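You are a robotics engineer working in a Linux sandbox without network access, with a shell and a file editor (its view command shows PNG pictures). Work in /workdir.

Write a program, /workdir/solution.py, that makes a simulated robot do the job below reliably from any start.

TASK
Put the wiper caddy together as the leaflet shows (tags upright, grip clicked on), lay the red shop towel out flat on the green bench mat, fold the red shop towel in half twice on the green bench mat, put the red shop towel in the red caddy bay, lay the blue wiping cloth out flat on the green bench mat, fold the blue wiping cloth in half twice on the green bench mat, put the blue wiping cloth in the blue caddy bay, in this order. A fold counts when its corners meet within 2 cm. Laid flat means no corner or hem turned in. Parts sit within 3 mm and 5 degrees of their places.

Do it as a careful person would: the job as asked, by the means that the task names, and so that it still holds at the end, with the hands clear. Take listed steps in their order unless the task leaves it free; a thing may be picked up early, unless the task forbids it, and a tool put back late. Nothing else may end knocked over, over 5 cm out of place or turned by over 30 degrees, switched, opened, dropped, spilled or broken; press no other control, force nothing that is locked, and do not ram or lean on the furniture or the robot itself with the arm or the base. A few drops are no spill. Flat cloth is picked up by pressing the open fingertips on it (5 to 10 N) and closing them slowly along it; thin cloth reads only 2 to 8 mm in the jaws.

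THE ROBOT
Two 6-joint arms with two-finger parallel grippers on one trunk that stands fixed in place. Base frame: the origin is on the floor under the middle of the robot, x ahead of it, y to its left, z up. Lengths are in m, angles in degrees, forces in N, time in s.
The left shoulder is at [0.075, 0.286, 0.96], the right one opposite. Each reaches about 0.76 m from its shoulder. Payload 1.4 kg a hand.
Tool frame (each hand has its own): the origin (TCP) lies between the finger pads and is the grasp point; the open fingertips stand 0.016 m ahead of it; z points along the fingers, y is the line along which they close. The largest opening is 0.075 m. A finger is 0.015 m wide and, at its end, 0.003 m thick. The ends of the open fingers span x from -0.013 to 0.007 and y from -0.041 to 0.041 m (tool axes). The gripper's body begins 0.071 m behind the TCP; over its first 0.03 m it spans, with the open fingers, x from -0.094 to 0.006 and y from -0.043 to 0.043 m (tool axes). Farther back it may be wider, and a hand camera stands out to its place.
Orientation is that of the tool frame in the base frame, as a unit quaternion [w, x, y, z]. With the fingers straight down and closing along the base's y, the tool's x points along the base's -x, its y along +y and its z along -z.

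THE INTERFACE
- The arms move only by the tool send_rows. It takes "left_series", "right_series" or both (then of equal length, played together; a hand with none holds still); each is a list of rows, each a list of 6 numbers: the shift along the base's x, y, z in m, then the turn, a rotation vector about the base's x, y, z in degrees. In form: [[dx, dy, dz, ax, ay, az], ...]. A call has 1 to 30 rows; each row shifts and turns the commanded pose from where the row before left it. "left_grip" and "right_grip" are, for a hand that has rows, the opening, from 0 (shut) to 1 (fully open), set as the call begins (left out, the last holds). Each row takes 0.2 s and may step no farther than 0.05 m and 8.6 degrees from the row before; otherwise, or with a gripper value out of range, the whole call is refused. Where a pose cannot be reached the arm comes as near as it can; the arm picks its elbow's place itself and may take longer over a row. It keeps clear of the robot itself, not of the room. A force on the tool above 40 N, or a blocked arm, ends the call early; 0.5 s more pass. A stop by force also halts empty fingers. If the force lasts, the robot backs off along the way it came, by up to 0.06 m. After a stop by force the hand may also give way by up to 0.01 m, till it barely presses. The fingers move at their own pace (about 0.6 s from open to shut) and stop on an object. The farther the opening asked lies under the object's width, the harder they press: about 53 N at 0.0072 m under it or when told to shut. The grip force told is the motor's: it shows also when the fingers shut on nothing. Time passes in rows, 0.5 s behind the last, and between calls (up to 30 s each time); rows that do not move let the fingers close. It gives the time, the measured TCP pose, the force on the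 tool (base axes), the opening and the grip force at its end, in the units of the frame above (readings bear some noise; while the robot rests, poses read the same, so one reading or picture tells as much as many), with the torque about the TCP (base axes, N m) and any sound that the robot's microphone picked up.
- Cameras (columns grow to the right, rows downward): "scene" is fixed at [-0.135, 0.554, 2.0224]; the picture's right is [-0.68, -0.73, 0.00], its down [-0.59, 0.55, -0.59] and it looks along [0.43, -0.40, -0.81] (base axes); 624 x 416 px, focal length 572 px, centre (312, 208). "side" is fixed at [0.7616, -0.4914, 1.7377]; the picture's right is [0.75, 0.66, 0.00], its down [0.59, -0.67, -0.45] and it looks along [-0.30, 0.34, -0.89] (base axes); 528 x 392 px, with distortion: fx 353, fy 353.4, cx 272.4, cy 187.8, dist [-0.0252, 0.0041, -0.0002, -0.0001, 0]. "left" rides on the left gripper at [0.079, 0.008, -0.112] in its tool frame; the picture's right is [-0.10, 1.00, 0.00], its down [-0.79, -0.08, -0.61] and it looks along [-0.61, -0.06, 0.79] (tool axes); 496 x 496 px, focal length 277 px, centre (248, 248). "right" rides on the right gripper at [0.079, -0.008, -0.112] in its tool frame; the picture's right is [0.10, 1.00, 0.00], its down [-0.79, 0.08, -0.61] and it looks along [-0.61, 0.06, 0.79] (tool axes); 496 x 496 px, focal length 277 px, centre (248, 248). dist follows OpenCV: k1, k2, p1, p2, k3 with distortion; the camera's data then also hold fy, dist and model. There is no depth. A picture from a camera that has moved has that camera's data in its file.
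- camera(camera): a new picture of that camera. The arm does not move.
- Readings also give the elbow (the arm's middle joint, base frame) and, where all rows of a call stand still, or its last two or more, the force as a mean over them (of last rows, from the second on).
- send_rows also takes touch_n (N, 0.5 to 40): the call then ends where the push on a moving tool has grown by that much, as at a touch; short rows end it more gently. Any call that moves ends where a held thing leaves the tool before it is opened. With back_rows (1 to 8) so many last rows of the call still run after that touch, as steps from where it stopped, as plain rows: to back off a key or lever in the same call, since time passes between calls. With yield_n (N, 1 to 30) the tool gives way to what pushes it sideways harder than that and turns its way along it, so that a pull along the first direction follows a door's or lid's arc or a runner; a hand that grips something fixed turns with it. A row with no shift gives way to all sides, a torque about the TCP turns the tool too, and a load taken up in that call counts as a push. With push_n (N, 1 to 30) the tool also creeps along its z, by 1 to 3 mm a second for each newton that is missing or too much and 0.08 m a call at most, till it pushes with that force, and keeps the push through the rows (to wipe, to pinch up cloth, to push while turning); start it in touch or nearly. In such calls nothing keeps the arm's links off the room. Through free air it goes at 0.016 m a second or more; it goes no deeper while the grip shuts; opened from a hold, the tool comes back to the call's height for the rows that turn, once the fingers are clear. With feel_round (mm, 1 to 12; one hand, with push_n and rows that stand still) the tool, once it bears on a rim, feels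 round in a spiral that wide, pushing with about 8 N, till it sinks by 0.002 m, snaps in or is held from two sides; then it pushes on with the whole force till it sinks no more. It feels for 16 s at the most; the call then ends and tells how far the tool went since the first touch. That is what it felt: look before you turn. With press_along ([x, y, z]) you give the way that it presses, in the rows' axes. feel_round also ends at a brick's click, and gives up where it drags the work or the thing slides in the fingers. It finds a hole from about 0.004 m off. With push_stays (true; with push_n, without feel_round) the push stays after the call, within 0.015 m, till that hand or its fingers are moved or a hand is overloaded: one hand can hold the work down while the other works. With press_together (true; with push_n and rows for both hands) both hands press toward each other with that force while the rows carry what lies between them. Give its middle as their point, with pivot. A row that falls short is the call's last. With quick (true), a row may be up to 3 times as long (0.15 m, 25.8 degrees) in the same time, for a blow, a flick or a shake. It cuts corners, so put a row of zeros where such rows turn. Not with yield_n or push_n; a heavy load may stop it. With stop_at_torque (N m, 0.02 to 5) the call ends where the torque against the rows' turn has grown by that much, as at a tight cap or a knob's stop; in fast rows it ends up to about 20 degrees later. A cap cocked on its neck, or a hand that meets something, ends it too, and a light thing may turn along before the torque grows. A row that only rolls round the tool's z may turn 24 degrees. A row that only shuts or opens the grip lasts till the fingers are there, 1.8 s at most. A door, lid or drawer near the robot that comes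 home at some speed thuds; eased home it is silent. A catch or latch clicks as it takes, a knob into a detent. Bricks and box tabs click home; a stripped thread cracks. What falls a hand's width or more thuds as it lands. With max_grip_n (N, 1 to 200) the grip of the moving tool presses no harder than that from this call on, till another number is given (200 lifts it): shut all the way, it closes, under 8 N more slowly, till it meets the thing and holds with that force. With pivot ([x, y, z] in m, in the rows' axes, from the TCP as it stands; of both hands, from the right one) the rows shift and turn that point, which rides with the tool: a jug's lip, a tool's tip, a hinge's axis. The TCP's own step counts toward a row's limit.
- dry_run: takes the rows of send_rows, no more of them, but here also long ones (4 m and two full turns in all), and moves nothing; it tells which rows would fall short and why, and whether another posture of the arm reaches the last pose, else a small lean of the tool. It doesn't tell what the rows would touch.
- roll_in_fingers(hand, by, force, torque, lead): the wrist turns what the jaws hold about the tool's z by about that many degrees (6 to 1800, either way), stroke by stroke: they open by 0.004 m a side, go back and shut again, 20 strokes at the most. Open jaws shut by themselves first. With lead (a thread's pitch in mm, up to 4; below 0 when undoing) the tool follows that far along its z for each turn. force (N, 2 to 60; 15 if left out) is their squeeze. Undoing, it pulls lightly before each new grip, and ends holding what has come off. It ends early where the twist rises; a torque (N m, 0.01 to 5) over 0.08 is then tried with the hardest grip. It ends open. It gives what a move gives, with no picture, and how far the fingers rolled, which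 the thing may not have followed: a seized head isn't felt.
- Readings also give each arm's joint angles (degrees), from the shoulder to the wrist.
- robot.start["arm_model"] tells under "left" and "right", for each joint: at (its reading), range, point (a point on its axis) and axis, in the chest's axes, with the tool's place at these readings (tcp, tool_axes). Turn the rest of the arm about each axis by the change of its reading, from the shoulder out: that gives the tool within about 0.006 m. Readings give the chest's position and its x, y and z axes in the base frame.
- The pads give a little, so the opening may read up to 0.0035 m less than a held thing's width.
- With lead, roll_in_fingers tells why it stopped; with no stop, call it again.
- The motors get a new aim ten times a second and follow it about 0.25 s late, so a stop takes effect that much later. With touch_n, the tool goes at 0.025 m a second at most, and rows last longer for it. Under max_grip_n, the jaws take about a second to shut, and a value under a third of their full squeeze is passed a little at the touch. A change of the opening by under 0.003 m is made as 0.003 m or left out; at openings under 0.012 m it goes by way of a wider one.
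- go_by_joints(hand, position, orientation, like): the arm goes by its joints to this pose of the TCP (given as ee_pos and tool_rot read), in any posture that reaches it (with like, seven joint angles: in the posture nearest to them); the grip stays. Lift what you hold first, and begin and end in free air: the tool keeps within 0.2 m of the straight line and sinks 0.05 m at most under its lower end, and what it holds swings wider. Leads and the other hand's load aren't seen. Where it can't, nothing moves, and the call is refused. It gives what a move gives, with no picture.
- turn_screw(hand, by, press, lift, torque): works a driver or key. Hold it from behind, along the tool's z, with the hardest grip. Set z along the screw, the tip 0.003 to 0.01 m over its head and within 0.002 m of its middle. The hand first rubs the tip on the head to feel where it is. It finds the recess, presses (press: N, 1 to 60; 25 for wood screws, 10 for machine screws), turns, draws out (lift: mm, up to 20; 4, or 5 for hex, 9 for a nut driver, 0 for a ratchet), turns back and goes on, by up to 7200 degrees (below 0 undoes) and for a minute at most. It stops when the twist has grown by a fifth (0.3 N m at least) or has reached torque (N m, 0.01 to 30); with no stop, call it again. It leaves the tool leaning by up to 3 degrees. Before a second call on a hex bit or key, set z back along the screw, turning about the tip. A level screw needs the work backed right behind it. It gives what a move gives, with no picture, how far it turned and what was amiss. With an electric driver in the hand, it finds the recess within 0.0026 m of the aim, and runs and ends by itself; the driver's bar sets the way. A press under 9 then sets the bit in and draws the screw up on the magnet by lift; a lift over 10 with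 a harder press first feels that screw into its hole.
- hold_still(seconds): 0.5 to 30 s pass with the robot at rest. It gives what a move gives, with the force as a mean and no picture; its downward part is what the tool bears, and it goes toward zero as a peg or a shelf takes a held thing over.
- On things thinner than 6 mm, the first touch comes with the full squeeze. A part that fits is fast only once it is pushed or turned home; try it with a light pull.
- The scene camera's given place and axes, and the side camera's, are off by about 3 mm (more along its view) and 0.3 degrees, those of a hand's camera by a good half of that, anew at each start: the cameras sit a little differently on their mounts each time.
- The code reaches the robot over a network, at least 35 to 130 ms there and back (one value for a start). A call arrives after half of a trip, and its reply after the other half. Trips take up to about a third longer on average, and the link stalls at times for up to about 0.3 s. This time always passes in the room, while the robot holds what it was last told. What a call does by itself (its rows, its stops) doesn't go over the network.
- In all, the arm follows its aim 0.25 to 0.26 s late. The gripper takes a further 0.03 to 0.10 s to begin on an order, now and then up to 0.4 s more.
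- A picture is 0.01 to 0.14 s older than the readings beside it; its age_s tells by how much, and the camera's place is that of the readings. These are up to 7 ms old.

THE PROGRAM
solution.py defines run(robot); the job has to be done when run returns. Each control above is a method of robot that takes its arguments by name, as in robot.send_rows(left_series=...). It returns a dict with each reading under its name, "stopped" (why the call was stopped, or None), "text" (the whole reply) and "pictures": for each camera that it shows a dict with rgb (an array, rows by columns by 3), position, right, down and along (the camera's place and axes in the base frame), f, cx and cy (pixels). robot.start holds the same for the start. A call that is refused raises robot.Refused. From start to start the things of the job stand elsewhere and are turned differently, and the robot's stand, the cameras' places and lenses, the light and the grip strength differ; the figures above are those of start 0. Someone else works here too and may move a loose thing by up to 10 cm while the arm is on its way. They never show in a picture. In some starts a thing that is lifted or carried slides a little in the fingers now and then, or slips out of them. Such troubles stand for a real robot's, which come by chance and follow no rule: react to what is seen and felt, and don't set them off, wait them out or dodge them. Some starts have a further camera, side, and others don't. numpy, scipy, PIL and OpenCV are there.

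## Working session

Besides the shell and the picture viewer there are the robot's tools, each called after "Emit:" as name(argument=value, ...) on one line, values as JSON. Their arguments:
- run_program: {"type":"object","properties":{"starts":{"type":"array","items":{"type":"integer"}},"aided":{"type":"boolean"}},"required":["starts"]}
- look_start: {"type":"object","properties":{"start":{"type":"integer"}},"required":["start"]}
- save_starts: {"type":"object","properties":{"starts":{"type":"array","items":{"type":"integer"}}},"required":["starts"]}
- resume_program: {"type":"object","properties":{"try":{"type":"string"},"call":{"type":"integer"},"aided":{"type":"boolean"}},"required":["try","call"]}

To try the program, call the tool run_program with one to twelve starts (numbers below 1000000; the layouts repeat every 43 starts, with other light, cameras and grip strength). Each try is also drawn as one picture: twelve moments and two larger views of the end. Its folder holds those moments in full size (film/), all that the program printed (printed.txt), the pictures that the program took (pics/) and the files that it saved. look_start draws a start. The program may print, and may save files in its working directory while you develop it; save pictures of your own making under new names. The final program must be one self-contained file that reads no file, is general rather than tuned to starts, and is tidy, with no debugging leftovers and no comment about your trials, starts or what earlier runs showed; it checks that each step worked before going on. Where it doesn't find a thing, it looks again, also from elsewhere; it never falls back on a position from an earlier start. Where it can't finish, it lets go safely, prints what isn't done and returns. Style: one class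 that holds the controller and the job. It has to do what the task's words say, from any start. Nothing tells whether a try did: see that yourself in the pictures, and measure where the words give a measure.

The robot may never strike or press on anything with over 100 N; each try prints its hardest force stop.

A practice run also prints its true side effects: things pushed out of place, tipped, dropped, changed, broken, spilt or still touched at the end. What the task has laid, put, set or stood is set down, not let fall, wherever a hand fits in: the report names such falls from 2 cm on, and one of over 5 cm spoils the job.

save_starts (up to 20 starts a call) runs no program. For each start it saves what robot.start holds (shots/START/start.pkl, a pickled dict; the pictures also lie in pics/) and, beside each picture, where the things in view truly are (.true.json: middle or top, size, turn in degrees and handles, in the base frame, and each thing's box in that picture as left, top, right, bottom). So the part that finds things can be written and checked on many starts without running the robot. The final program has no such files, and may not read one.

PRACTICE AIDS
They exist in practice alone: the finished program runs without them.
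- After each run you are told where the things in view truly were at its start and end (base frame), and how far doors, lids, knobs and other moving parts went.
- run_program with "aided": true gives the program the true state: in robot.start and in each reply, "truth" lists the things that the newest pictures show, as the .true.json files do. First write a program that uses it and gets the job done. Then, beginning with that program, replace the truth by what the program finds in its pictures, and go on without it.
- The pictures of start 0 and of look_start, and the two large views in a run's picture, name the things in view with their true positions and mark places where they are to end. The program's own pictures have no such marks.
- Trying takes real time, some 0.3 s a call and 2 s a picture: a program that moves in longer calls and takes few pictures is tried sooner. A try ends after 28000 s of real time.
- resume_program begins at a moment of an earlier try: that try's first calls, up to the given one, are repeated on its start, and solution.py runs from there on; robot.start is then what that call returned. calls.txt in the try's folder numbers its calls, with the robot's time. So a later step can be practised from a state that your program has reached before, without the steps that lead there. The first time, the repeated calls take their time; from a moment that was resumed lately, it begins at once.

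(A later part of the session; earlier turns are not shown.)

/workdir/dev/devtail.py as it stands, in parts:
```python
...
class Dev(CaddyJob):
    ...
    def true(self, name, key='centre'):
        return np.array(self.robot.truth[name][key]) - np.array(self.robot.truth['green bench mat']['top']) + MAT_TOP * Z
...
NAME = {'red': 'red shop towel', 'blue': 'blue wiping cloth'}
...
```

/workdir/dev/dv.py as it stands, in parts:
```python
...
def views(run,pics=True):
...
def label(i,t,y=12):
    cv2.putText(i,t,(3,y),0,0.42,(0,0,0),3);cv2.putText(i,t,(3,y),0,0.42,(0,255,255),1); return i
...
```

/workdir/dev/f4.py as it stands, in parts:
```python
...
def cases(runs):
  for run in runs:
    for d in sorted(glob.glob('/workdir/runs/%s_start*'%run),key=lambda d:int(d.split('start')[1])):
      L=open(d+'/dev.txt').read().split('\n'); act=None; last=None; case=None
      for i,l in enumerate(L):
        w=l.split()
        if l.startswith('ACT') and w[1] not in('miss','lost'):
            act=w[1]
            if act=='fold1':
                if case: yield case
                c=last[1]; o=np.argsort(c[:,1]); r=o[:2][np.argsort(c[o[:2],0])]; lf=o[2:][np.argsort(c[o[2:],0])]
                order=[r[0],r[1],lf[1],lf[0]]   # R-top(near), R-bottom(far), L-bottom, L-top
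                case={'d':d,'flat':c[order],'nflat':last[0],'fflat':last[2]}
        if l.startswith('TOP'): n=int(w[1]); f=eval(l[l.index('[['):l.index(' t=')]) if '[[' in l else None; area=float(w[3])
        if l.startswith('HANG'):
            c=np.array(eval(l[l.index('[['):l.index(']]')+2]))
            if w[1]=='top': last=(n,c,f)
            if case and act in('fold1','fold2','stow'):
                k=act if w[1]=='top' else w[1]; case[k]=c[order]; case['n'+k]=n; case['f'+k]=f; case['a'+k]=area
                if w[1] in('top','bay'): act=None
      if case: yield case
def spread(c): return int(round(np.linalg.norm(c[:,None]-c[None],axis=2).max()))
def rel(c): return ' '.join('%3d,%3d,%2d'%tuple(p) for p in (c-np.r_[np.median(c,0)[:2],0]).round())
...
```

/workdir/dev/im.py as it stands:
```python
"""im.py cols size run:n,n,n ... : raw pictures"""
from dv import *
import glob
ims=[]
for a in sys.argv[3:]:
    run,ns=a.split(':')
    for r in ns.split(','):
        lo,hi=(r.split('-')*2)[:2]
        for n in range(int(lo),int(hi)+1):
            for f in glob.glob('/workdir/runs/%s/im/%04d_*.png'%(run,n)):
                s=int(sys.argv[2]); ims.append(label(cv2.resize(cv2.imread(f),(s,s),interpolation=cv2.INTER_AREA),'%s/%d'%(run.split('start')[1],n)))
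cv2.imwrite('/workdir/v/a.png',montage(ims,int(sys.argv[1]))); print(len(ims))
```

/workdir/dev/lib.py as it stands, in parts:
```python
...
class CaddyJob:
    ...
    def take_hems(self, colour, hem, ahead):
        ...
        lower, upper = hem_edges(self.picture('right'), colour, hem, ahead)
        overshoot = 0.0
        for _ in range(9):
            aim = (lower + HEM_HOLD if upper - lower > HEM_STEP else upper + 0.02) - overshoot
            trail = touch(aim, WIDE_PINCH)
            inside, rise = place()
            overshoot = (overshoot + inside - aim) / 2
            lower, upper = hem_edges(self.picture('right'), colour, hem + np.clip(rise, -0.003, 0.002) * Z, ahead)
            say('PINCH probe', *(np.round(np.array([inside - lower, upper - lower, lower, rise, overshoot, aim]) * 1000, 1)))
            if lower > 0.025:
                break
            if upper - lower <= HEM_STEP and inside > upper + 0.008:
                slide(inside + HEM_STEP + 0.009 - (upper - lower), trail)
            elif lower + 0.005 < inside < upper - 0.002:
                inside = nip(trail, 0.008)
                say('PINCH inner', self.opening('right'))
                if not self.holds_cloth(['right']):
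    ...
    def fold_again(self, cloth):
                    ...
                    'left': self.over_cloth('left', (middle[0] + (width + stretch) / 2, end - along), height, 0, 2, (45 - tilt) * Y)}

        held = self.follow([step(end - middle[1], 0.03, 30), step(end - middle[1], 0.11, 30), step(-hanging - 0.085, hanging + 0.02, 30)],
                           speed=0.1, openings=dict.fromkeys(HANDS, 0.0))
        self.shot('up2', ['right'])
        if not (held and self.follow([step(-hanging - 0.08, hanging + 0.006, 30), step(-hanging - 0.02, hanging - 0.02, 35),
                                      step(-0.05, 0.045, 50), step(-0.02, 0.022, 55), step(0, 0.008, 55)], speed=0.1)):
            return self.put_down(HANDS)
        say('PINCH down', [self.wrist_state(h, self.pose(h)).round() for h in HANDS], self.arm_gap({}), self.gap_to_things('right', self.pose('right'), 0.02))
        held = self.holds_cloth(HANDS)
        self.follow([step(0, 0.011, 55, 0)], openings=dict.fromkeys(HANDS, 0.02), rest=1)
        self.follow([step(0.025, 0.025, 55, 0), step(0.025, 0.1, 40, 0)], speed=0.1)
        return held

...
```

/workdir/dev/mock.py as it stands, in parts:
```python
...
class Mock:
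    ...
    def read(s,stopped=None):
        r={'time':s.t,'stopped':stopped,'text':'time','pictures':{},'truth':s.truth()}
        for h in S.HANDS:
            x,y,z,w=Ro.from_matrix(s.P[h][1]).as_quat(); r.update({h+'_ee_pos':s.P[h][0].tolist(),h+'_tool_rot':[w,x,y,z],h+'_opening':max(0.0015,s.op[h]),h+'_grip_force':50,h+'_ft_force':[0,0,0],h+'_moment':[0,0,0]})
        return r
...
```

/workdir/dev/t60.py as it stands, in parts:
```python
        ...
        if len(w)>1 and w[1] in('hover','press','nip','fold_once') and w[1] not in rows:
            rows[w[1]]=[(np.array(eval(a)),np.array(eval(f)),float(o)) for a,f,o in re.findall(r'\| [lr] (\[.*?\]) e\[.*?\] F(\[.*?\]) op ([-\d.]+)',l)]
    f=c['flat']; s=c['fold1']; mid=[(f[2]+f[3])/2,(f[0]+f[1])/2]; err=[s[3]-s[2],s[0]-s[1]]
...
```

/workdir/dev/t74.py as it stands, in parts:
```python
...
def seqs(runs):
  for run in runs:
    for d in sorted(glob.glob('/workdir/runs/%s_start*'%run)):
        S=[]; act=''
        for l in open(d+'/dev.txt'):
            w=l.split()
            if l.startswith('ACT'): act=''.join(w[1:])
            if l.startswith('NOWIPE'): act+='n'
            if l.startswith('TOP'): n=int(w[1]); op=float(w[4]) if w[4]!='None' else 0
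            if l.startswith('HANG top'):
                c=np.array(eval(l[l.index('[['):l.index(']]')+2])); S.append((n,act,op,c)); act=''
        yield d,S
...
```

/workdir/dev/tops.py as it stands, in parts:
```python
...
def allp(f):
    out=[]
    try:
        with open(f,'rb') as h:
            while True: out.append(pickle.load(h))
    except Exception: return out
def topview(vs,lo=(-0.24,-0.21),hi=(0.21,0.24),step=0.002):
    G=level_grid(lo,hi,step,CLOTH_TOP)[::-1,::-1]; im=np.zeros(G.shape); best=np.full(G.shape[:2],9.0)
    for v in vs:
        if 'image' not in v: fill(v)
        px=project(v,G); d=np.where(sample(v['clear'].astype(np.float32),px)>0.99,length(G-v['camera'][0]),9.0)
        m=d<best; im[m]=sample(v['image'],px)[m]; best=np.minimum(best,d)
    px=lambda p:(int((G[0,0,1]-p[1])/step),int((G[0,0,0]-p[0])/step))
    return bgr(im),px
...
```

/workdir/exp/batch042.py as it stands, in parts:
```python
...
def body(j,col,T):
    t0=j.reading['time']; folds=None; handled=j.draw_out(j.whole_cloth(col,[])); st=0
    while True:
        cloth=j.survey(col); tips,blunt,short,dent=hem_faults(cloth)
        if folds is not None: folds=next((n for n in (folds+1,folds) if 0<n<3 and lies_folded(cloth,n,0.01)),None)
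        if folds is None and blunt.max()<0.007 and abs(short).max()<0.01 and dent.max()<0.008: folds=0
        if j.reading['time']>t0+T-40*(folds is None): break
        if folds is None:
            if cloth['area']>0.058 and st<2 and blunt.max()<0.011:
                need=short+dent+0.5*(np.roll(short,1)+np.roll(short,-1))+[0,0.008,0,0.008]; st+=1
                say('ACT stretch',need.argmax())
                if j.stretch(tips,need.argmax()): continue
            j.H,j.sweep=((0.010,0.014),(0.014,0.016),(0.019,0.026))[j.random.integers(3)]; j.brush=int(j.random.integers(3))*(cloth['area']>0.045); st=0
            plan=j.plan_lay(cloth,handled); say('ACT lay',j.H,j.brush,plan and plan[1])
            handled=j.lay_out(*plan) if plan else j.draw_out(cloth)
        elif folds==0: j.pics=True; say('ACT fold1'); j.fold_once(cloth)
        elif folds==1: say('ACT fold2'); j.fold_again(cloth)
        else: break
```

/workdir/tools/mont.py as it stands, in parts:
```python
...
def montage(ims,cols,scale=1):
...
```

```bash
cd /workdir/dev; cat > t93.py <<'E'
import sys,pickle,numpy as np
from f4 import *
for c in cases(sys.argv[1:]):
    s=c.get('fold1'); 
    if s is None: continue
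    f=c['fflat']
    print(c['d'][-3:],c['nflat'],'z NR,FR,FL,NL',c['flat'][:,2],'blunt',np.array(f[0])[[2,3,0,1]],'F1z',s[:,2],'d',int(np.linalg.norm(s[0]-s[1])),int(np.linalg.norm(s[2]-s[3])),('F2 %d '%spread(c['fold2'])+rel(c['fold2'])) if 'fold2' in c and spread(c['fold2'])<60 else '')
E
python3 t93.py 066; cat tops.py | head -40
```

```text
392 289 z NR,FR,FL,NL [3 4 3 3] blunt [-1  0 -2  0] F1z [6 5 3 7] d 2 7 F2 11  -1, -8, 4   6,  0, 3  -2,  0, 5   1,  0, 8
392 620 z NR,FR,FL,NL [ 6 13  4  3] blunt [-1  0  2 -1] F1z [13  3  7  6] d 11 12 
392 654 z NR,FR,FL,NL [ 8 11  3  5] blunt [ 1  0  2 -2] F1z [12  3  5  7] d 10 2 F2 13   2, -4, 3   4,  1, 9  -2,  3,13  -8, -1,11
398 321 z NR,FR,FL,NL [10  3 14  3] blunt [3 3 1 0] F1z [11  3  8  6] d 8 4 F2 33   3,-21, 3 -12,  8, 3   1, -2,10  -1,  2, 8
398 493 z NR,FR,FL,NL [ 5 10  4 11] blunt [0 0 2 3] F1z [ 7  3  6 17] d 5 15 F2 24  10, -1, 3  -4,  2, 8 -12,  1,12   4,-10,22
398 598 z NR,FR,FL,NL [ 3 10  5  3] blunt [ 1  0  1 -1] F1z [8 3 8 9] d 6 6 
398 731 z NR,FR,FL,NL [3 7 3 7] blunt [ 0 -2  7  0] F1z [ 7  3  8 12] d 8 18 
398 780 z NR,FR,FL,NL [3 8 7 9] blunt [ 1 -2  4 -3] F1z [ 5  3 10 15] d 2 8 
399 242 z NR,FR,FL,NL [7 4 3 3] blunt [0 0 1 2] F1z [8 3 7 8] d 7 6 F2 12  -3, -5, 3   3,  4, 4  -6,  3, 8   4, -3,10
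399 397 z NR,FR,FL,NL [10  6  9  3] blunt [ 2 -1 -2  0] F1z [12  6  3  6] d 7 5 F2 13   2, -2, 3   4,  2, 4  -2,  2, 5  -6, -2,11
400 237 z NR,FR,FL,NL [3 3 8 3] blunt [-1  2 -1 -1] F1z [ 4  3  3 13] d 1 16 F2 20  -6,-13, 4   6,  2, 3   4,  4, 3  -4, -2, 5
400 404 z NR,FR,FL,NL [ 3  3  9 18] blunt [-1 -1 -1  3] F1z [ 4  3  3 20] d 3 25 F2 32  -1, -4, 4   1,  4, 3  -1,  4, 4  14,-14,27
400 543 z NR,FR,FL,NL [11 11 13  3] blunt [ 5 -2  0  0] F1z [8 3 3 3] d 30 13 
400 605 z NR,FR,FL,NL [9 3 7 3] blunt [ 0  2 -1  0] F1z [10 10  3  5] d 3 5 F2 35  -1,-25, 3  19,  4, 3  -3,  2, 3   1, -2, 5
400 735 z NR,FR,FL,NL [5 3 4 3] blunt [ 0  1  0 -1] F1z [6 4 3 5] d 3 4 F2 39  -4,-28,15  13,  4, 3  -1,  0, 4   1,  0, 6
402 301 z NR,FR,FL,NL [ 3  3  3 11] blunt [1 1 2 5] F1z [ 4  3 12 20] d 4 15 F2 23  -7, -2, 6   4,  2, 7  -4,  2,14   9,-10,21
402 440 z NR,FR,FL,NL [3 5 3 8] blunt [ 1 -1  1  1] F1z [ 5  3  7 12] d 2 5 F2 15  -6, -7, 4   6,  3, 6   0,  2, 9   0, -2,14
402 567 z NR,FR,FL,NL [ 3  4  6 10] blunt [ 1 -3  0  2] F1z [ 5  3  8 16] d 3 9 F2 20  -5, -8, 3   3,  4, 6  -3,  4, 9   7, -4,19
402 787 z NR,FR,FL,NL [ 6  9  3 10] blunt [1 0 0 0] F1z [ 7  6  4 12] d 2 8 
402 856 z NR,FR,FL,NL [ 6  3  3 11] blunt [0 2 1 1] F1z [ 6  6  4 13] d 3 10 F2 14  -2, -4, 3   3,  2, 3  -6,  1, 7   2, -1,16
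411 260 z NR,FR,FL,NL [ 3  3  3 10] blunt [0 2 2 0] F1z [ 3  3 11 15] d 5 11 
411 347 z NR,FR,FL,NL [3 3 3 8] blunt [-1  0  5  1] F1z [ 5  3 11 19] d 2 9 F2 18   0,  0, 3   0,  2, 5   2,  0,17  -2, -2,21
411 521 z NR,FR,FL,NL [3 3 3 9] blunt [-1  3  3  0] F1z [22 20 10 13] d 26 8 
412 270 z NR,FR,FL,NL [3 8 3 4] blunt [ 0  0  0 -1] F1z [6 3 3 3] d 4 16 
412 343 z NR,FR,FL,NL [4 5 3 5] blunt [-1 -1  3 -1] F1z [8 3 3 6] d 5 14 F2 16   4, -5, 3   1,  3, 6  -1,  2, 7 -10, -2, 9
412 502 z NR,FR,FL,NL [ 3  5  4 11] blunt [-1  0 -1  3] F1z [ 4  3  8 20] d 3 13 
412 574 z NR,FR,FL,NL [3 7 3 4] blunt [-1 -2  0  0] F1z [7 3 6 8] d 10 5 
412 608 z NR,FR,FL,NL [4 7 3 4] blunt [-1 -2  1  0] F1z [6 3 7 9] d 3 3 F2 25  13, -3, 3  11,  1, 4 -11,  1, 6 -11, -1, 7
413 309 z NR,FR,FL,NL [3 3 7 3] blunt [ 0  1  1 -2] F1z [ 7  5 16 17] d 2 4 
413 382 z NR,FR,FL,NL [6 3 3 3] blunt [-1  1  0  0] F1z [ 9  9  6 11] d 3 6 
413 453 z NR,FR,FL,NL [6 3 3 3] blunt [0 2 1 0] F1z [9 9 5 7] d 3 2 F2 34  16, -6, 3  13,  2, 3 -17,  2, 3 -13, -2, 5
413 645 z NR,FR,FL,NL [3 3 5 3] blunt [-1  1  4  0] F1z [8 7 3 8] d 2 13 
413 745 z NR,FR,FL,NL [ 3  3 10  3] blunt [-1  3  0  2] F1z [9 7 3 3] d 2 2 F2 15   5, -2, 3   8,  2, 3  -6,  2, 3  -5, -4, 6
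415 348 z NR,FR,FL,NL [4 6 3 7] blunt [-2  0  1 -1] F1z [ 6  3  3 10] d 4 8 F2 25  18, -3, 3   0,  3, 4   0,  4, 6  -4, -3,12
415 537 z NR,FR,FL,NL [5 3 8 3] blunt [0 0 0 0] F1z [5 3 3 4] d 22 15 
415 577 z NR,FR,FL,NL [ 9  9 10  3] blunt [-1  0  0  0] F1z [12  3  3  5] d 9 2 F2 30   0, -4, 3  16,  6, 7   0,  4, 4  -2,-18,10
415 809 z NR,FR,FL,NL [3 3 5 5] blunt [-1  2  2 -2] F1z [ 7  7  3 11] d 16 13 
416 351 z NR,FR,FL,NL [ 5  3 15  5] blunt [2 1 4 0] F1z [12  7  3  9] d 5 6 
416 416 z NR,FR,FL,NL [ 6  3 13  5] blunt [-1  1  2  1] F1z [10  7  3  9] d 3 7 
416 526 z NR,FR,FL,NL [ 9  3 14  7] blunt [0 2 0 1] F1z [13  6  3  9] d 7 6 F2 30   0,  0, 3   0,  2, 4  12,  0, 6 -16,-10, 6
416 813 z NR,FR,FL,NL [4 3 8 4] blunt [2 7 1 0] F1z [17 19 13 25] d 10 15 
417 295 z NR,FR,FL,NL [ 5  3  4 12] blunt [ 0  1 -1  0] F1z [12  9  7 15] d 8 11 F2 22 -10,-14, 3   3,  4, 3   0,  2,10   0, -2,19
417 386 z NR,FR,FL,NL [ 3  3  8 12] blunt [ 0  0 -2  2] F1z [12 10  3 14] d 4 11 F2 17   0, -4, 3   4,  2, 3  -4,  2, 3   0, -2,19
417 562 z NR,FR,FL,NL [3 3 5 5] blunt [-1  6  0 -1] F1z [6 6 3 6] d 20 3 F2 25   0, -2, 3  20, -8, 4   0,  6, 5   0,  2,11
418 266 z NR,FR,FL,NL [ 5  3  7 13] blunt [ 0  1 -1  2] F1z [10 10  3 17] d 2 15 F2 19   0, -3, 3   2,  5, 3  -4,  3, 3   0, -5,19
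418 646 z NR,FR,FL,NL [15  9  3 15] blunt [-1 -1  4 -2] F1z [21  3 14 23] d 24 16 
418 709 z NR,FR,FL,NL [16  9  3 12] blunt [ 0 -1  3 -3] F1z [21  3 13 18] d 22 5 F2 24   0,  0, 3   0,  3,10   0,  0,20  -6,  0,26
"""tops.py run starts... : rectified surveys, one row per start (robot at the bottom)"""
from dv import *
def allp(f):
    out=[]
    try:
        with open(f,'rb') as h:
            while True: out.append(pickle.load(h))
    except Exception: return out
def topview(vs,lo=(-0.24,-0.21),hi=(0.21,0.24),step=0.002):
    G=level_grid(lo,hi,step,CLOTH_TOP)[::-1,::-1]; im=np.zeros(G.shape); best=np.full(G.shape[:2],9.0)
    for v in vs:
        if 'image' not in v: fill(v)
        px=project(v,G); d=np.where(sample(v['clear'].astype(np.float32),px)>0.99,length(G-v['camera'][0]),9.0)
        m=d<best; im[m]=sample(v['image'],px)[m]; best=np.minimum(best,d)
    px=lambda p:(int((G[0,0,1]-p[1])/step),int((G[0,0,0]-p[0])/step))
    return bgr(im),px
if __name__=='__main__':
    rows=[]; step=float(sys.argv[2]); N=int(sys.argv[3])
    for s in sys.argv[4:]:
        run='%s_start%s'%(sys.argv[1],s); V=views(run,False); C=allp('/workdir/runs/%s/cloths.pkl'%run); P=dict(allp('/workdir/runs/%s/plans.pkl'%run)); row=[]
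        for n,c in C:
            ns=c.get('ns') or [k for k in V if n-5<=k<=n and 'tool' in V[k] and V[k]['tool'][0][2]>0.15]
            im,px=topview([V[k] for k in ns],step=step); nm=NAME[c['colour']]
            if nm in V[n]['truth']:
                for k,p in enumerate(true(V[n],nm,'own_corners')): cv2.circle(im,px(p),2,[(0,255,255),(255,255,255),(0,0,0),(255,0,255)][k],-1)
            for h,pose in P.get(n,{}).items(): cv2.line(im,px(carried(pose,[0,0.016,0.016])),px(carried(pose,[0,-0.016,0.016])),(0,255,0),1)
            row.append(label(im,'%s/%d %.2f'%(s,n,V[n]['truth'].get(nm,{}).get('lies_open',0))))
        rows+=row+[row[0]*0]*(-len(row)%N)
    cv2.imwrite('/workdir/v/a.png',montage(rows,N))
```

```bash
cd /workdir/dev; cat > t94.py <<'E'
import sys,pickle,numpy as np
from f4 import *
for c in cases(sys.argv[1:]):
    if 'fold2' in c and spread(c['fold2'])<60:
        L=open(c['d']+'/dev.txt').read().split('\n'); i=next(k for k,l in enumerate(L) if l.startswith('TOP %d '%c['nfold2'])); j=max(k for k in range(i) if L[k].startswith('HANG up2'))
        l=next(L[k] for k in range(j,0,-1) if ' follow ' in L[k]); P=[eval(x) for x in re.findall(r'\| [lr] (\[.*?\])',l)]
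        d=next(L[k] for k in range(j,i) if L[k].startswith('PINCH down'))
        u=c['up2']; h=c['spine']
        print(c['d'][-3:],c['nfold2'],'F2',spread(c['fold2']),rel(c['fold2']).replace(' ',' '),'| sp R',h[0]-h[1],'L',h[3]-h[2],'| up',str((u-np.r_[np.round(P[0][:2]),0]).astype(int).tolist()).replace(' ',''),'l-r',(np.array(P[1])-P[0]).round().astype(int))
E
python3 t94.py 066 | sed 's/  */ /g; s/, /,/g'
```

```text
392 361 F2 11 -1,-8,4 6,0,3 -2,0,5 1,0,8 | sp R [ 0 -2 2] L [5 0 2] | up [[-16,3,18],[-11,10,15],[-15,32,17],[-16,32,24]] l-r [104 15 -7]
392 707 F2 13 2,-4,3 4,1,9 -2,3,13 -8,-1,11 | sp R [7 2 9] L [3 4 2] | up [[-5,5,20],[-10,20,15],[-11,35,21],[-12,35,24]] l-r [102 15 -8]
398 374 F2 33 3,-21,3 -12,8,3 1,-2,10 -1,2,8 | sp R [ 1 16 8] L [ 0 7 -3] | up [[0,-44,50],[-24,2,15],[-3,31,27],[-8,27,27]] l-r [98 13 -4]
398 546 F2 24 10,-1,3 -4,2,8 -12,1,12 4,-10,22 | sp R [8 2 7] L [ 8 -17 10] | up [[-2,-2,18],[-11,8,13],[-17,32,19],[-3,33,31]] l-r [103 11 -3]
399 298 F2 12 -3,-5,3 3,4,4 -6,3,8 4,-3,10 | sp R [2 0 5] L [ 6 -1 1] | up [[-13,6,18],[-12,11,14],[-20,34,18],[-13,32,26]] l-r [102 9 -5]
399 450 F2 13 2,-2,3 4,2,4 -2,2,5 -6,-2,11 | sp R [4 1 6] L [-1 3 3] | up [[-12,-4,19],[-12,11,15],[-15,22,19],[-18,24,25]] l-r [100 9 -7]
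400 291 F2 20 -6,-13,4 6,2,3 4,4,3 -4,-2,5 | sp R [-10 16 -2] L [-6 0 3] | up [[-18,13,26],[-2,9,10],[-2,20,13],[-7,25,23]] l-r [102 13 -3]
400 458 F2 32 -1,-4,4 1,4,3 -1,4,4 14,-14,27 | sp R [2 0 2] L [ 22 -17 19] | up [[-5,3,16],[-5,3,10],[-6,18,14],[12,40,32]] l-r [102 13 -2]
400 658 F2 35 -1,-25,3 19,4,3 -3,2,3 1,-2,5 | sp R [-21 30 -3] L [ 6 -2 2] | up [[-9,6,41],[9,-1,14],[-12,8,19],[-9,25,23]] l-r [100 15 -1]
400 789 F2 39 -4,-28,15 13,4,3 -1,0,4 1,0,6 | sp R [-19 35 0] L [6 1 2] | up [[-19,3,44],[-4,-3,12],[-13,14,19],[-13,19,22]] l-r [95 13 -3]
402 354 F2 23 -7,-2,6 4,2,7 -4,2,14 9,-10,21 | sp R [ 1 -1 1] L [10 -6 8] | up [[-5,-7,14],[-6,-6,11],[-11,28,16],[-4,23,25]] l-r [107 14 -4]
402 493 F2 15 -6,-7,4 6,3,6 0,2,9 0,-2,14 | sp R [-2 2 0] L [6 1 6] | up [[-8,12,16],[-1,4,8],[1,35,13],[2,34,18]] l-r [100 12 -2]
402 620 F2 20 -5,-8,3 3,4,6 -3,4,9 7,-4,19 | sp R [1 2 2] L [ 8 -1 8] | up [[-7,1,14],[-2,-4,8],[-6,27,8],[-3,32,17]] l-r [96 11 0]
402 910 F2 14 -2,-4,3 3,2,3 -6,1,7 2,-1,16 | sp R [ 4 -2 0] L [8 0 9] | up [[-3,-2,13],[-6,7,9],[-9,24,11],[-5,24,18]] l-r [109 16 -4]
411 400 F2 18 0,0,3 0,2,5 2,0,17 -2,-2,21 | sp R [ 6 -2 1] L [-3 -1 6] | up [[0,0,11],[-3,0,9],[3,30,17],[-4,37,21]] l-r [104 17 2]
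412 395 F2 16 4,-5,3 1,3,6 -1,2,7 -10,-2,9 | sp R [2 2 4] L [-8 -1 2] | up [[8,1,15],[8,5,9],[8,23,11],[0,23,18]] l-r [107 12 -3]
412 662 F2 25 13,-3,3 11,1,4 -11,1,6 -11,-1,7 | sp R [10 1 2] L [3 3 0] | up [[28,-8,18],[22,9,13],[8,21,14],[8,20,20]] l-r [110 12 -2]
413 506 F2 34 16,-6,3 13,2,3 -17,2,3 -13,-2,5 | sp R [ 8 0 -2] L [3 0 2] | up [[14,-2,19],[10,-2,14],[-15,29,16],[-14,31,23]] l-r [103 10 -1]
413 798 F2 15 5,-2,3 8,2,3 -6,2,3 -5,-4,6 | sp R [ 2 -1 0] L [ 3 -3 3] | up [[7,-2,15],[4,-2,13],[3,7,13],[6,12,25]] l-r [101 18 -1]
415 407 F2 25 18,-3,3 0,3,4 0,4,6 -4,-3,12 | sp R [ 6 -2 3] L [5 0 9] | up [[7,9,13],[0,13,12],[-4,24,14],[-4,31,22]] l-r [104 16 -5]
415 627 F2 30 0,-4,3 16,6,7 0,4,4 -2,-18,10 | sp R [-3 -2 10] L [ -4 -15 1] | up [[-14,-6,16],[-4,17,10],[-19,34,19],[-11,51,45]] l-r [102 9 -3]
416 578 F2 30 0,0,3 0,2,4 12,0,6 -16,-10,6 | sp R [4 0 5] L [-15 -15 3] | up [[-9,-1,12],[-14,-1,11],[-12,22,16],[-27,34,32]] l-r [102 13 0]
417 348 F2 22 -10,-14,3 3,4,3 0,2,10 0,-2,19 | sp R [-10 15 4] L [6 2 7] | up [[-24,-9,28],[-7,-6,12],[-12,15,16],[-15,26,21]] l-r [100 12 -4]
417 440 F2 17 0,-4,3 4,2,3 -4,2,3 0,-2,19 | sp R [-1 3 1] L [ 8 0 10] | up [[-8,-4,14],[-2,-2,10],[-8,26,11],[-6,32,20]] l-r [106 13 -6]
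417 616 F2 25 0,-2,3 20,-8,4 0,6,5 0,2,11 | sp R [-14 -12 0] L [ 2 -2 3] | up [[-12,4,14],[2,0,19],[-12,16,11],[-13,25,21]] l-r [100 17 -6]
418 320 F2 19 0,-3,3 2,5,3 -4,3,3 0,-5,19 | sp R [3 0 0] L [ 3 -7 13] | up [[-7,-5,15],[-7,-5,12],[-14,15,13],[-10,29,23]] l-r [100 13 -5]
418 768 F2 24 0,0,3 0,3,10 0,0,20 -6,0,26 | sp R [17 2 19] L [6 5 1] | up [[8,-19,18],[-4,8,14],[-1,25,14],[-9,30,21]] l-r [96 14 -2]
```

```bash
cd /workdir/dev; cat > t95.py <<'E'
from tops import *
rows=[]
for a in sys.argv[2:]:
    s,n=a.split('/'); n=int(n); run='%s_start%s'%(sys.argv[1],s); V=views(run,False); c=dict(allp('/workdir/runs/%s/cloths.pkl'%run))[n]
    m=c['middle']; im,px=topview([V[k] for k in c['ns']],lo=m-0.1,hi=m+0.1001,step=0.2/320); im=np.ascontiguousarray(im[:320,:320])
    for k,p in enumerate(true(V[n],NAME[c['colour']],'own_corners')): cv2.circle(im,px(p),2,(0,255,255),-1)
    rows.append(label(im,a))
cv2.imwrite('/workdir/v/a.png',montage(rows,5))
E
python3 t95.py 066 398/374 400/658 400/789 412/662 413/506 415/407 415/627 416/578 417/348 402/493
```

```text
(no output)
```

View /workdir/v/a.png

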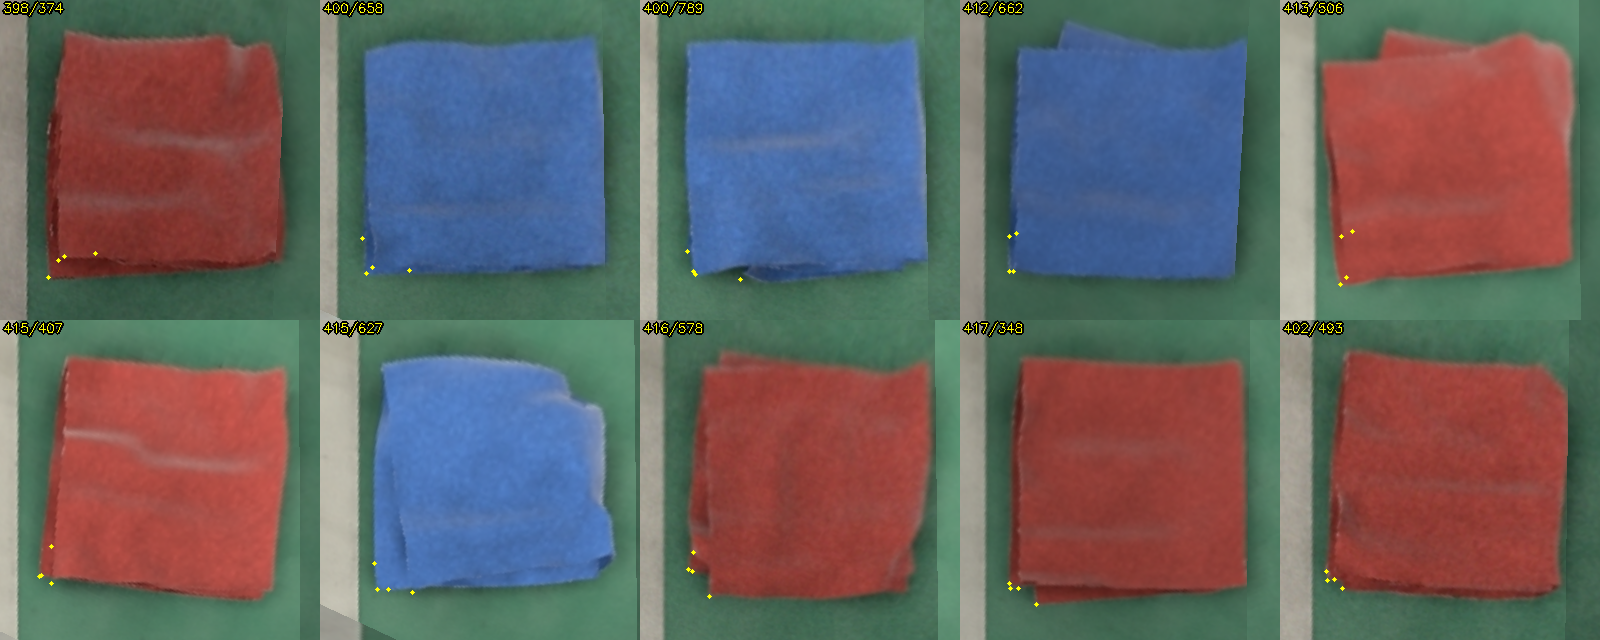

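```bash
cd /workdir/dev; cat > t96.py <<'E'
import sys,pickle,numpy as np
from f4 import *
for c in cases(sys.argv[1:]):
    if 'hem' in c and 'fold2' in c:
        L=open(c['d']+'/dev.txt').read().split('\n'); i=next(k for k,l in enumerate(L) if l.startswith('TOP %d '%c['nfold2'])); j=max(k for k in range(i) if L[k].startswith('ACT fold2'))
        pr=[l.split()[3] for l in L[j:i] if l.startswith('PINCH probe')]
        f=c['fold1']; o=''
        H=[(l.split()[1],np.array(eval(l[l.index('[['):l.index(']]')+2]))) for l in L[j:i] if l.startswith('HANG')]
        top=np.array(eval((lambda l:l[l.index('[['):l.index(']]')+2])(next(L[k] for k in range(j,0,-1) if L[k].startswith('HANG top')))))
        order=[int(np.argmin(abs(top-p).sum(1))) for p in f]
        for k,h in H:
            if k in('open','back','hem','spine'):
                h=h[order]-f; o+=' | %s R%d,%d/%d L%d,%d/%d'%(k[0],h[0,0],h[0,1],h[1,1],h[3,0],h[3,1],h[2,1])
        print(c['d'][-3:],c['nfold2'],spread(c['fold2']),'step',pr[0],pr[-1],o)
E
python3 t96.py 066 064
```

```text
392 361 11 step 4.0 11.0  | o R-7,13/12 L-13,-17/-16 | b R-7,12/12 L-13,-17/-16 | h R-9,13/14 L-15,-18/-18 | s R-4,17/18 L-14,-18/-18
392 707 13 step 5.0 14.0  | o R-2,10/14 L-8,-16/-18 | b R-2,6/14 L-9,-13/-18 | h R-7,13/17 L-11,-16/-21 | s R1,16/19 L-10,-16/-20
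398 374 33 step 3.5 17.5  | o R-11,31/15 L-8,-15/-18 | b R-15,30/15 L-10,-14/-17 | h R-17,35/15 L-13,-15/-19 | s R-16,40/24 L-9,-17/-20
398 546 24 step 0.0 18.5  | o R-2,13/12 L-4,-18/-17 | b R-3,8/12 L-4,-14/-17 | h R-8,14/13 L-6,-18/-21 | s R-3,25/19 L-5,-27/-21
398 641 241 step 0.0 23.5  | o R-7,22/15 L-6,-17/-15 | b R-11,16/15 L-6,-15/-15 | h R-11,17/15 L-8,-19/-19
398 823 245 step 0.0 22.5  | o R-8,18/14 L-5,-20/-14 | b R-9,15/14 L-5,-14/-14 | h R-9,16/14 L-6,-16/-16
399 298 12 step 7.0 17.5  | o R-10,13/10 L-10,-17/-19 | b R-8,10/10 L-11,-14/-19 | h R-11,14/11 L-14,-17/-22 | s R-6,22/17 L-13,-16/-21
399 450 13 step 0.0 19.0  | o R-6,14/14 L-10,-18/-16 | b R-6,9/14 L-9,-15/-16 | h R-9,15/18 L-12,-18/-17 | s R-1,20/23 L-12,-18/-17
400 291 20 step 0.0 14.5  | o R-12,26/15 L-6,-17/-7 | b R-18,25/15 L-6,-15/-7 | h R-20,28/15 L-11,-20/-9 | s R-14,33/18 L-10,-21/-10
400 458 32 step 5.5 13.0  | o R-9,17/16 L-5,-17/-20 | b R-9,15/16 L-5,-15/-20 | h R-11,17/16 L-8,-21/-25 | s R1,20/17 L8,-22/-23
400 658 35 step 0.0 17.0  | o R-13,27/18 L-6,-20/-19 | b R-18,27/18 L-7,-15/-19 | h R-28,42/18 L-11,-23/-25 | s R-18,45/15 L-9,-22/-25
400 789 39 step 6.5 11.0  | o R-14,31/13 L-10,-17/-20 | b R-14,31/13 L-10,-17/-20 | h R-25,44/13 L-12,-21/-24 | s R-18,52/15 L-8,-20/-25
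402 354 23 step 0.0 26.0  | o R-3,10/12 L-2,-11/-13 | b R-1,5/12 L-4,-5/-13 | h R-11,15/15 L-7,-9/-15 | s R-11,20/19 L-6,-8/-14
402 493 15 step 0.0 22.5  | o R-4,14/11 L-7,-17/-18 | b R-6,12/11 L-6,-11/-17 | h R-13,21/19 L-9,-14/-18 | s R-7,20/18 L-3,-13/-17
402 620 20 step 0.0 19.0  | o R-7,18/15 L-7,-15/-16 | b R-6,18/15 L-7,-10/-15 | h R-13,26/20 L-7,-10/-16 | s R-6,26/21 L-4,-11/-15
402 833 247 step 0.0 17.0  | o R-5,11/15 L-5,-12/-13 | b R-5,9/15 L-5,-9/-13 | h R-9,12/15 L-10,-15/-16
402 910 14 step 7.0 14.5  | o R-7,15/15 L-7,-13/-15 | b R-7,13/15 L-6,-11/-15 | h R-9,17/17 L-8,-13/-15 | s R-8,21/21 L-1,-15/-16
411 400 18 step 0.0 14.5  | o R-6,15/20 L-7,-13/-12 | b R-6,13/20 L-7,-11/-12 | h R-6,14/20 L-12,-19/-17 | s R5,15/18 L-10,-18/-16
412 320 245 step 0.0 12.0  | o R-8,14/12 L-7,-14/-13 | b R-8,14/12 L-7,-14/-13 | h R-11,18/14 L-10,-20/-18
412 395 16 step 0.0 31.0  | o R-6,21/14 L-2,-18/-18 | b R-9,17/14 L-4,-12/-18 | h R-15,24/18 L-7,-16/-18 | s R-13,26/24 L-6,-18/-19
412 662 25 step 3.5 18.0  | o R-4,14/14 L-5,-13/-14 | b R-4,12/14 L-4,-10/-14 | h R-7,13/15 L-11,-15/-16 | s R1,22/23 L1,-13/-14
413 358 228 step 4.0 9.5  | o R-3,9/8 L-10,-18/-17 | b R-3,9/8 L-10,-18/-17 | h R-8,17/17 L-17,-30/-29
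413 429 235 step 5.5 16.0  | o R-8,17/19 L-7,-15/-14 | b R-10,15/19 L-8,-13/-14 | h R-23,31/21 L-16,-30/-18
413 506 34 step 5.5 15.5  | o R-9,13/15 L-9,-15/-16 | b R-9,13/15 L-9,-15/-16 | h R-12,14/16 L-10,-15/-17 | s R-1,20/20 L-3,-13/-14
413 798 15 step 0.0 15.0  | o R-5,12/14 L-7,-18/-17 | b R-5,11/14 L-7,-17/-17 | h R-8,12/15 L-8,-17/-17 | s R-4,18/18 L-8,-18/-17
415 407 25 step 3.0 12.5  | o R-8,17/21 L-5,-14/-10 | b R-7,16/21 L-5,-14/-10 | h R-7,15/21 L-9,-17/-13 | s R-3,20/25 L-1,-17/-13
415 627 30 step 0.0 24.0  | o R-11,18/17 L-6,-17/-14 | b R-10,14/17 L-7,-15/-14 | h R-15,20/19 L-14,-29/-14 | s R-16,27/27 L-15,-28/-14
416 394 242 step 0.0 26.5  | o R-3,17/13 L-9,-19/-17 | b R-4,12/13 L-9,-15/-17 | h R-6,14/15 L-25,-31/-17
416 473 233 step 0.0 24.0  | o R-7,40/28 L-7,-28/-12 | b R-7,30/28 L-7,-22/-12 | h R-8,36/28 L-12,-31/-17
416 578 30 step 0.0 30.0  | o R-4,19/17 L-13,-19/-14 | b R-5,13/17 L-14,-15/-13 | h R-7,15/16 L-28,-30/-16 | s R-3,23/23 L-27,-30/-16
417 348 22 step 0.0 20.0  | o R-11,24/22 L-7,-12/-10 | b R-15,21/22 L-6,-8/-10 | h R-24,32/22 L-13,-17/-16 | s R-16,35/23 L-10,-17/-15
417 440 17 step 0.0 16.5  | o R-8,18/17 L-6,-13/-12 | b R-9,16/17 L-5,-11/-12 | h R-9,16/17 L-9,-16/-16 | s R-4,22/21 L-7,-16/-16
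417 616 25 step 5.5 13.0  | o R-8,18/15 L-8,-15/-15 | b R-8,17/14 L-8,-15/-15 | h R-9,17/14 L-11,-20/-18 | s R-3,19/17 L-10,-20/-18
418 320 19 step 6.5 11.0  | o R-14,23/23 L-6,-11/-10 | b R-14,23/23 L-6,-10/-10 | h R-14,22/22 L-8,-11/-10 | s R-12,27/25 L-4,-11/-11
418 768 24 step 18.5 11.5  | o R-7,13/14 L-10,-17/-18 | b R-7,12/14 L-11,-15/-18 | h R-8,17/19 L-10,-14/-18 | s R-5,24/26 L-2,-15/-18
344 193 12 step 3.5 17.0  | o R-7,13/13 L-3,-15/-17 | b R-8,11/13 L-4,-11/-17 | h R-10,13/13 L-8,-15/-19 | s R-4,17/16 L-7,-15/-18
344 322 248 step 0.0 18.5  | o R-4,12/16 L-7,-14/-16 | b R-6,10/16 L-6,-11/-15 | h R-9,14/16 L-11,-16/-18
344 407 14 step 3.5 19.0  | o R-5,13/15 L-7,-16/-16 | b R-8,12/15 L-7,-13/-16 | h R-11,15/17 L-12,-16/-17 | s R0,17/18 L-12,-16/-17
345 187 30 step 0.0 14.5  | o R-8,17/16 L-10,-14/-13 | b R-9,16/16 L-10,-13/-12 | h R-10,18/19 L-11,-13/-13 | s R-4,27/27 L-8,-14/-14
345 350 21 step 7.0 11.5  | o R-11,18/19 L-11,-16/-14 | b R-11,18/19 L-12,-16/-14 | h R-11,17/19 L-14,-19/-16 | s R-6,23/23 L-11,-17/-16
346 173 16 step 3.0 11.0  | o R-5,15/15 L-5,-16/-13 | b R-5,14/15 L-6,-15/-13 | h R-8,16/18 L-9,-16/-14 | s R-3,18/20 L-6,-16/-14
346 315 12 step 0.0 16.5  | o R-3,13/12 L-9,-17/-16 | b R-3,8/12 L-8,-14/-16 | h R-9,17/17 L-11,-17/-17 | s R-4,21/21 L-11,-17/-16
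347 162 234 step 0.0 11.0  | o R-6,9/12 L-12,-19/-21 | b R-6,9/12 L-12,-19/-21 | h R-15,19/22 L-15,-27/-20
347 248 31 step 0.0 18.5  | o R-8,16/14 L-11,-31/-18 | b R-9,13/14 L-12,-27/-18 | h R-15,22/19 L-17,-38/-17 | s R-14,27/22 L-12,-36/-16
349 268 30 step 8.0 21.5  | o R-7,14/16 L-11,-30/-17 | b R-7,14/15 L-16,-27/-17 | h R-9,16/20 L-18,-30/-17 | s R-4,17/25 L-16,-28/-17
352 276 26 step 0.0 21.5  | o R-12,22/22 L-13,-18/-14 | b R-12,20/21 L-12,-15/-13 | h R-12,20/21 L-15,-24/-18 | s R-11,26/22 L-10,-24/-18
360 175 23 step 0.0 15.5  | o R-5,14/13 L-3,-15/-17 | b R-5,11/13 L-3,-14/-17 | h R-11,15/15 L-5,-16/-16 | s R-2,20/21 L-3,-17/-16
360 307 7 step 0.0 13.0  | o R-4,14/14 L-7,-15/-17 | b R-5,14/14 L-7,-13/-17 | h R-8,18/18 L-8,-13/-17 | s R-2,21/21 L-2,-16/-16
361 167 16 step 8.0 15.5  | o R-12,16/10 L-10,-18/-15 | b R-15,15/8 L-10,-14/-15 | h R-18,19/11 L-10,-14/-15 | s R-11,19/14 L-5,-14/-15
361 319 13 step 0.0 20.5  | o R-8,19/18 L-4,-13/-12 | b R-10,16/18 L-4,-8/-12 | h R-12,17/18 L-10,-17/-16 | s R-11,23/24 L1,-16/-16
362 212 10 step 0.0 16.5  | o R-5,17/16 L-4,-12/-13 | b R-6,13/16 L-4,-10/-13 | h R-6,13/16 L-12,-23/-22 | s R5,17/16 L-7,-21/-21
362 427 10 step 15.0 15.0  | o R-6,11/11 L-9,-12/-17 | b R-5,8/11 L-9,-12/-17 | h R-10,13/13 L-10,-15/-20 | s R-2,18/18 L-10,-15/-20
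363 250 34 step 3.5 24.0  | o R-6,24/22 L-12,-19/-8 | b R-7,24/22 L-12,-18/-8 | h R-11,29/21 L-21,-34/-12 | s R-13,31/21 L-18,-32/-13
365 155 252 step 0.0 18.0  | o R-11,27/17 L-6,-9/-13 | b R-14,26/17 L-5,-9/-13 | h R-16,30/17 L-7,-10/-14
365 307 18 step 6.0 18.5  | o R-5,14/15 L-9,-16/-17 | b R-7,10/15 L-9,-16/-17 | h R-11,17/19 L-9,-13/-16 | s R-6,19/22 L-8,-12/-16
```

```bash
cd /workdir/dev; python3 im.py 5 330 066_start400:618-655 066_start400:748-786; awk '/^ACT fold2/{n++} n==3' ../runs/066_start400/dev.txt | grep -v look | head -60 | cut -c1-170
```

```text
20
ACT fold2
618 park 10r 2s t=1010 | l [-171.8, 483.8, 250.8] e[-3.0, -1.8, 0.8] F[-0.5, -0.5, -0.7] op 0.0/45  
619 hover 10r 3s t=1013 | r [-93.5, 9.9, 36.8] e[2.0, -5.2, 1.1] F[0.0, 0.0, 0.6] op 45.5/0 {'max_grip_n': 200} 
PINCH edges [-1.  -0.5 -0.5 -0.5 -0.5 -0.5 -0.5 -0.5 -1. ] 0.6
621 touch 3r 1s t=1014 | r [-80.6, 10.5, 33.3] e[0.3, -5.4, -0.2] F[0.5, -0.2, 0.6] op 45.5/0  
622 press 4r 5s t=1016 | r [-80.1, 13.2, 24.7] e[5.4, -1.8, 9.0] F[-0.9, -2.5, 5.7] op 45.5/0  
PINCH edges [-3.5 -3.  -3.  -3.  -3.  -3.  -3.  -3.5 -3.5] 0.3
PINCH probe 25.8 0.0 -3.0 3.3 0.2 22.5
624 slide 3r 6s t=1017 | r [-62.3, 17.0, 24.6] e[-5.0, -2.6, 5.4] F[-1.9, 0.3, 4.1] op 45.5/0  
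PINCH push 1.7
625 touch 5r 7s t=1019 | r [-86.7, 11.3, 32.8] e[-1.1, -2.8, -0.4] F[-0.6, 0.0, 0.9] op 45.5/0  
626 press 4r 6s t=1020 | r [-85.0, 12.7, 25.0] e[5.1, -0.7, 8.8] F[0.9, -0.3, 4.4] op 45.5/0  
PINCH edges [-2.  -2.  -2.  -2.  -2.  -2.  -2.  -1.5 -2. ] 1.49
PINCH probe 19.9 15.0 -2.0 3.6 0.6 16.8
628 touch 4r 4s t=1022 | r [-97.2, 10.8, 33.3] e[0.9, -4.1, 0.1] F[-0.7, -0.8, 0.9] op 45.5/0  
629 press 4r 5s t=1023 | r [-98.1, 12.8, 23.8] e[5.8, -1.7, 7.8] F[-0.9, -2.2, 9.2] op 45.5/0  
PINCH edges [-3.5 -3.5 -3.5 -3.5 -3.5 -4.  -3.5 -4.  -4. ] 2.0
PINCH probe 8.3 17.0 -3.5 2.4 0.3 4.9
631 nip 2r 6s t=1024 | r [-98.0, 12.6, 23.3] e[15.2, 6.5, 17.6] F[-1.2, -0.9, 9.8] op 45.5/0  
632 nip 1r 19s t=1030 | r [-96.6, 16.8, 23.3] e[16.7, 10.9, 17.7] F[-1.5, 0.5, 8.8] op 3.6/21  
633 nip 2r 3s t=1031 | r [-98.9, 12.8, 26.2] e[-0.4, -2.6, -3.1] F[1.8, 2.2, -1.7] op 3.6/20  
PINCH inner 0.0036
634 take_hems 1r 3s t=1032 | r [-99.0, 12.0, 26.1] e[-0.4, -3.5, -3.2] F[-0.1, 0.2, -1.1] op 25.7/0  
HANG open [[-106, 135, 3], [-106, -104, 12], [-106, -95, 10], [-101, 129, 5]] [  8.   9. 224. 230. 233. 239.]
636 touch 3r 4s t=1033 | r [-81.3, 11.5, 33.6] e[0.0, -3.8, -0.1] F[0.0, 0.0, 0.5] op 25.7/0  
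637 press 4r 4s t=1035 | r [-80.3, 12.7, 24.6] e[6.5, -1.2, 9.0] F[-1.7, 0.5, 7.9] op 25.4/0  
638 slide 2r 4s t=1036 | r [-85.0, 14.6, 24.7] e[21.9, 2.8, 10.3] F[1.9, -0.5, 6.6] op 25.7/0  
639 slide 1r 3s t=1037 | r [-92.9, 16.3, 24.8] e[23.5, 4.4, 10.4] F[1.8, 0.1, 3.8] op 25.7/0  
PINCH push -1.5
HANG back [[-106, 135, 3], [-106, -104, 11], [-111, -95, 8], [-102, 134, 5]] [  5.  11. 229. 230. 238. 239.]
641 take_hems 3r 4s t=1038 | r [-93.0, 11.8, 28.4] e[0.4, -5.2, -3.5] F[-0.8, -0.5, -0.1] op 25.7/0  
642 take_hems 1r 5s t=1039 | r [-92.7, 12.3, 29.2] e[0.6, -4.5, -2.7] F[0.7, 0.2, 0.0] op 3.3/59  
HANG shut [[-107, 134, 3], [-105, -104, 13], [-120, -81, 10], [-103, 131, 5]] [  5.  28. 213. 216. 235. 238.]
644 take_hems 1r 3s t=1040 | r [-92.2, 10.8, 44.2] e[0.6, -4.4, -2.4] F[-0.1, 0.6, -0.9] op 3.3/59  
PINCHH 0.0033 [0 0 0 0 0 0 0 0 0]
HANG hem [[-110, 129, 3], [-105, -104, 12], [-121, -80, 9], [-106, 126, 5]] [  5.  29. 207. 209. 230. 233.]
646 fold_again 17r 22s t=1045 | r [-89.0, 1.3, 24.1] e[4.0, -2.2, 3.8] F[-0.7, -0.9, 3.5] op 3.3/59 | l [24.2, 63.9, 55.0] e[-1.6, -0.7, 3.8] F[-2.4, 1.6, 0.0] op 38.0/0 
647 fold_again 3r 5s t=1046 | l [9.2, 13.2, 40.7] e[-0.9, -0.5, 3.7] F[-2.2, 2.6, 0.1] op 38.0/0  
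648 press 8r 9s t=1048 | l [9.6, 13.5, 24.1] e[9.7, -11.0, 36.0] F[-2.1, 1.3, 9.3] op 38.0/0  
649 fold_again 1r 23s t=1054 | l [9.0, 17.1, 23.4] e[9.0, -7.3, 35.3] F[-1.9, 1.9, 11.2] op 3.0/22  
PINCHS 0.003 [ 48. -23.   0. -10.] [ -0. -10.   0.  -0.] [ -3. -11.   0.   0.]
HANG spine [[-110, 129, 3], [-90, -107, 12], [-111, -77, 9], [-104, 127, 5]] [  7.  37. 204. 206. 235. 237.]
651 follow 19r 25s t=1058 | r [-86.6, 210.0, 158.0] e[2.9, -3.9, 1.9] F[-1.0, -1.8, -0.5] op 3.3/59 | l [13.0, 225.1, 156.8] e[-0.1, -1.1, 0.1] F[1.4, -1.1, 0.0] op 3.0/2
HANG up2 [[-99, 218, 19], [-78, 209, 14], [-96, 216, 41], [-96, 235, 23]] [18. 22. 23. 26. 33. 33.]
653 follow 15r 20s t=1062 | r [-86.6, 7.8, 23.2] e[4.6, -0.5, 1.1] F[0.3, 0.7, 0.4] op 3.3/59 | l [11.0, 20.9, 33.7] e[-0.7, 1.0, 5.6] F[3.4, -2.3, 1.6] op 3.3/22  
PINCH down [array([  4., -10.,   0.,   1.]), array([ 52., -23.,   0., -10.])] 0.01380392572454199 0.04823879887566992
654 follow 2r 5s t=1063 | r [-85.8, 7.1, 25.9] e[3.3, -0.6, 1.1] F[0.1, 1.0, -0.6] op 20.1/0 | l [10.1, 19.8, 33.3] e[0.7, 0.7, 2.3] F[-0.2, 1.1, -0.6] op 20.1/0  
655 follow 6r 7s t=1065 | r [-87.7, -19.0, 113.7] e[0.7, -3.7, -3.7] F[-0.6, 0.1, 0.0] op 20.5/0 | l [7.6, -4.4, 118.5] e[-1.5, -1.2, -1.2] F[3.0, -3.0, 1.0] op 20.1/0  
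656 survey 8r 2s t=1068 | l [-131.7, 127.3, 331.0] e[-2.0, -3.0, 1.0] F[0.7, 0.4, 0.6] op 0.0/44 | r [-129.7, -133.6, 328.3] e[0.5, -3.8, -1.7] F[-1.0, 0.3, -0.1] op 0.0/
TOP 658 blue 0.0206 0.27 [[143, 155, 140, 134], [5, 3, 7, 6], 5] t=1068
HANG top [[-99, 147, 3], [-77, 149, 3], [-97, 120, 3], [-95, 143, 5]] [ 6. 19. 22. 23. 27. 35.]
### MARK seen call 658 real 3184 sim 1067.5
ACT lay -1 
659 hover 19r 4s t=1073 | l [-71.0, 137.5, 41.1] e[-1.2, -1.3, 3.7] F[-0.8, -0.2, 0.9] op 36.0/0 | r [-61.9, 5.2, 36.9] e[1.9, -2.1, 1.2] F[0.5, -1.1, 1.4] op 36.0/0 {'ma
660 press 7r 7s t=1075 | l [-68.6, 139.5, 25.2] e[12.3, -16.5, 24.9] F[-2.3, 2.6, 11.9] op 36.0/0 | r [-62.5, 5.3, 23.5] e[16.1, 8.9, 20.3] F[-1.3, -1.5, 11.4] op 36.0/0 
661 nip 1r 28s t=1080 | l [-63.6, 137.7, 25.7] e[17.3, -18.4, 25.0] F[-1.1, 0.7, 9.6] op 2.6/17 | r [-59.7, 6.1, 23.2] e[19.0, 9.7, 20.0] F[-0.1, -1.6, 11.9] op 4.6/18  
662 pinch 3r 8s t=1082 | l [-71.3, 136.9, 53.1] e[-2.5, -3.0, -0.3] F[0.3, -0.5, -0.7] op 2.6/16 | r [-64.2, 6.4, 47.5] e[-0.1, -1.4, -3.8] F[0.0, 0.4, -0.4] op 1.7/59  
663 follow 8r 11s t=1084 | l [51.8, 63.0, 317.2] e[-2.0, -0.2, 4.5] F[-2.5, 0.9, -1.1] op 2.6/16 | r [52.3, -65.1, 309.7] e[-2.8, -2.2, -3.9] F[-3.6, -1.9, -2.7] op 1.7/5
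664 follow 1r 2s t=1085 | l [54.1, 65.4, 312.9] e[-1.3, -9.1, 4.8] F[3.3, -3.0, 0.8] op 2.6/17 | r [57.1, -70.5, 315.3] e[-1.8, 5.6, -2.5] F[0.6, 2.0, 0.0] op 1.7/59  
PINCH width 0.128 [0.0026, 0.0017] -1 {'left': np.float64(57.0), 'right': np.float64(89.05633352513831)}
```

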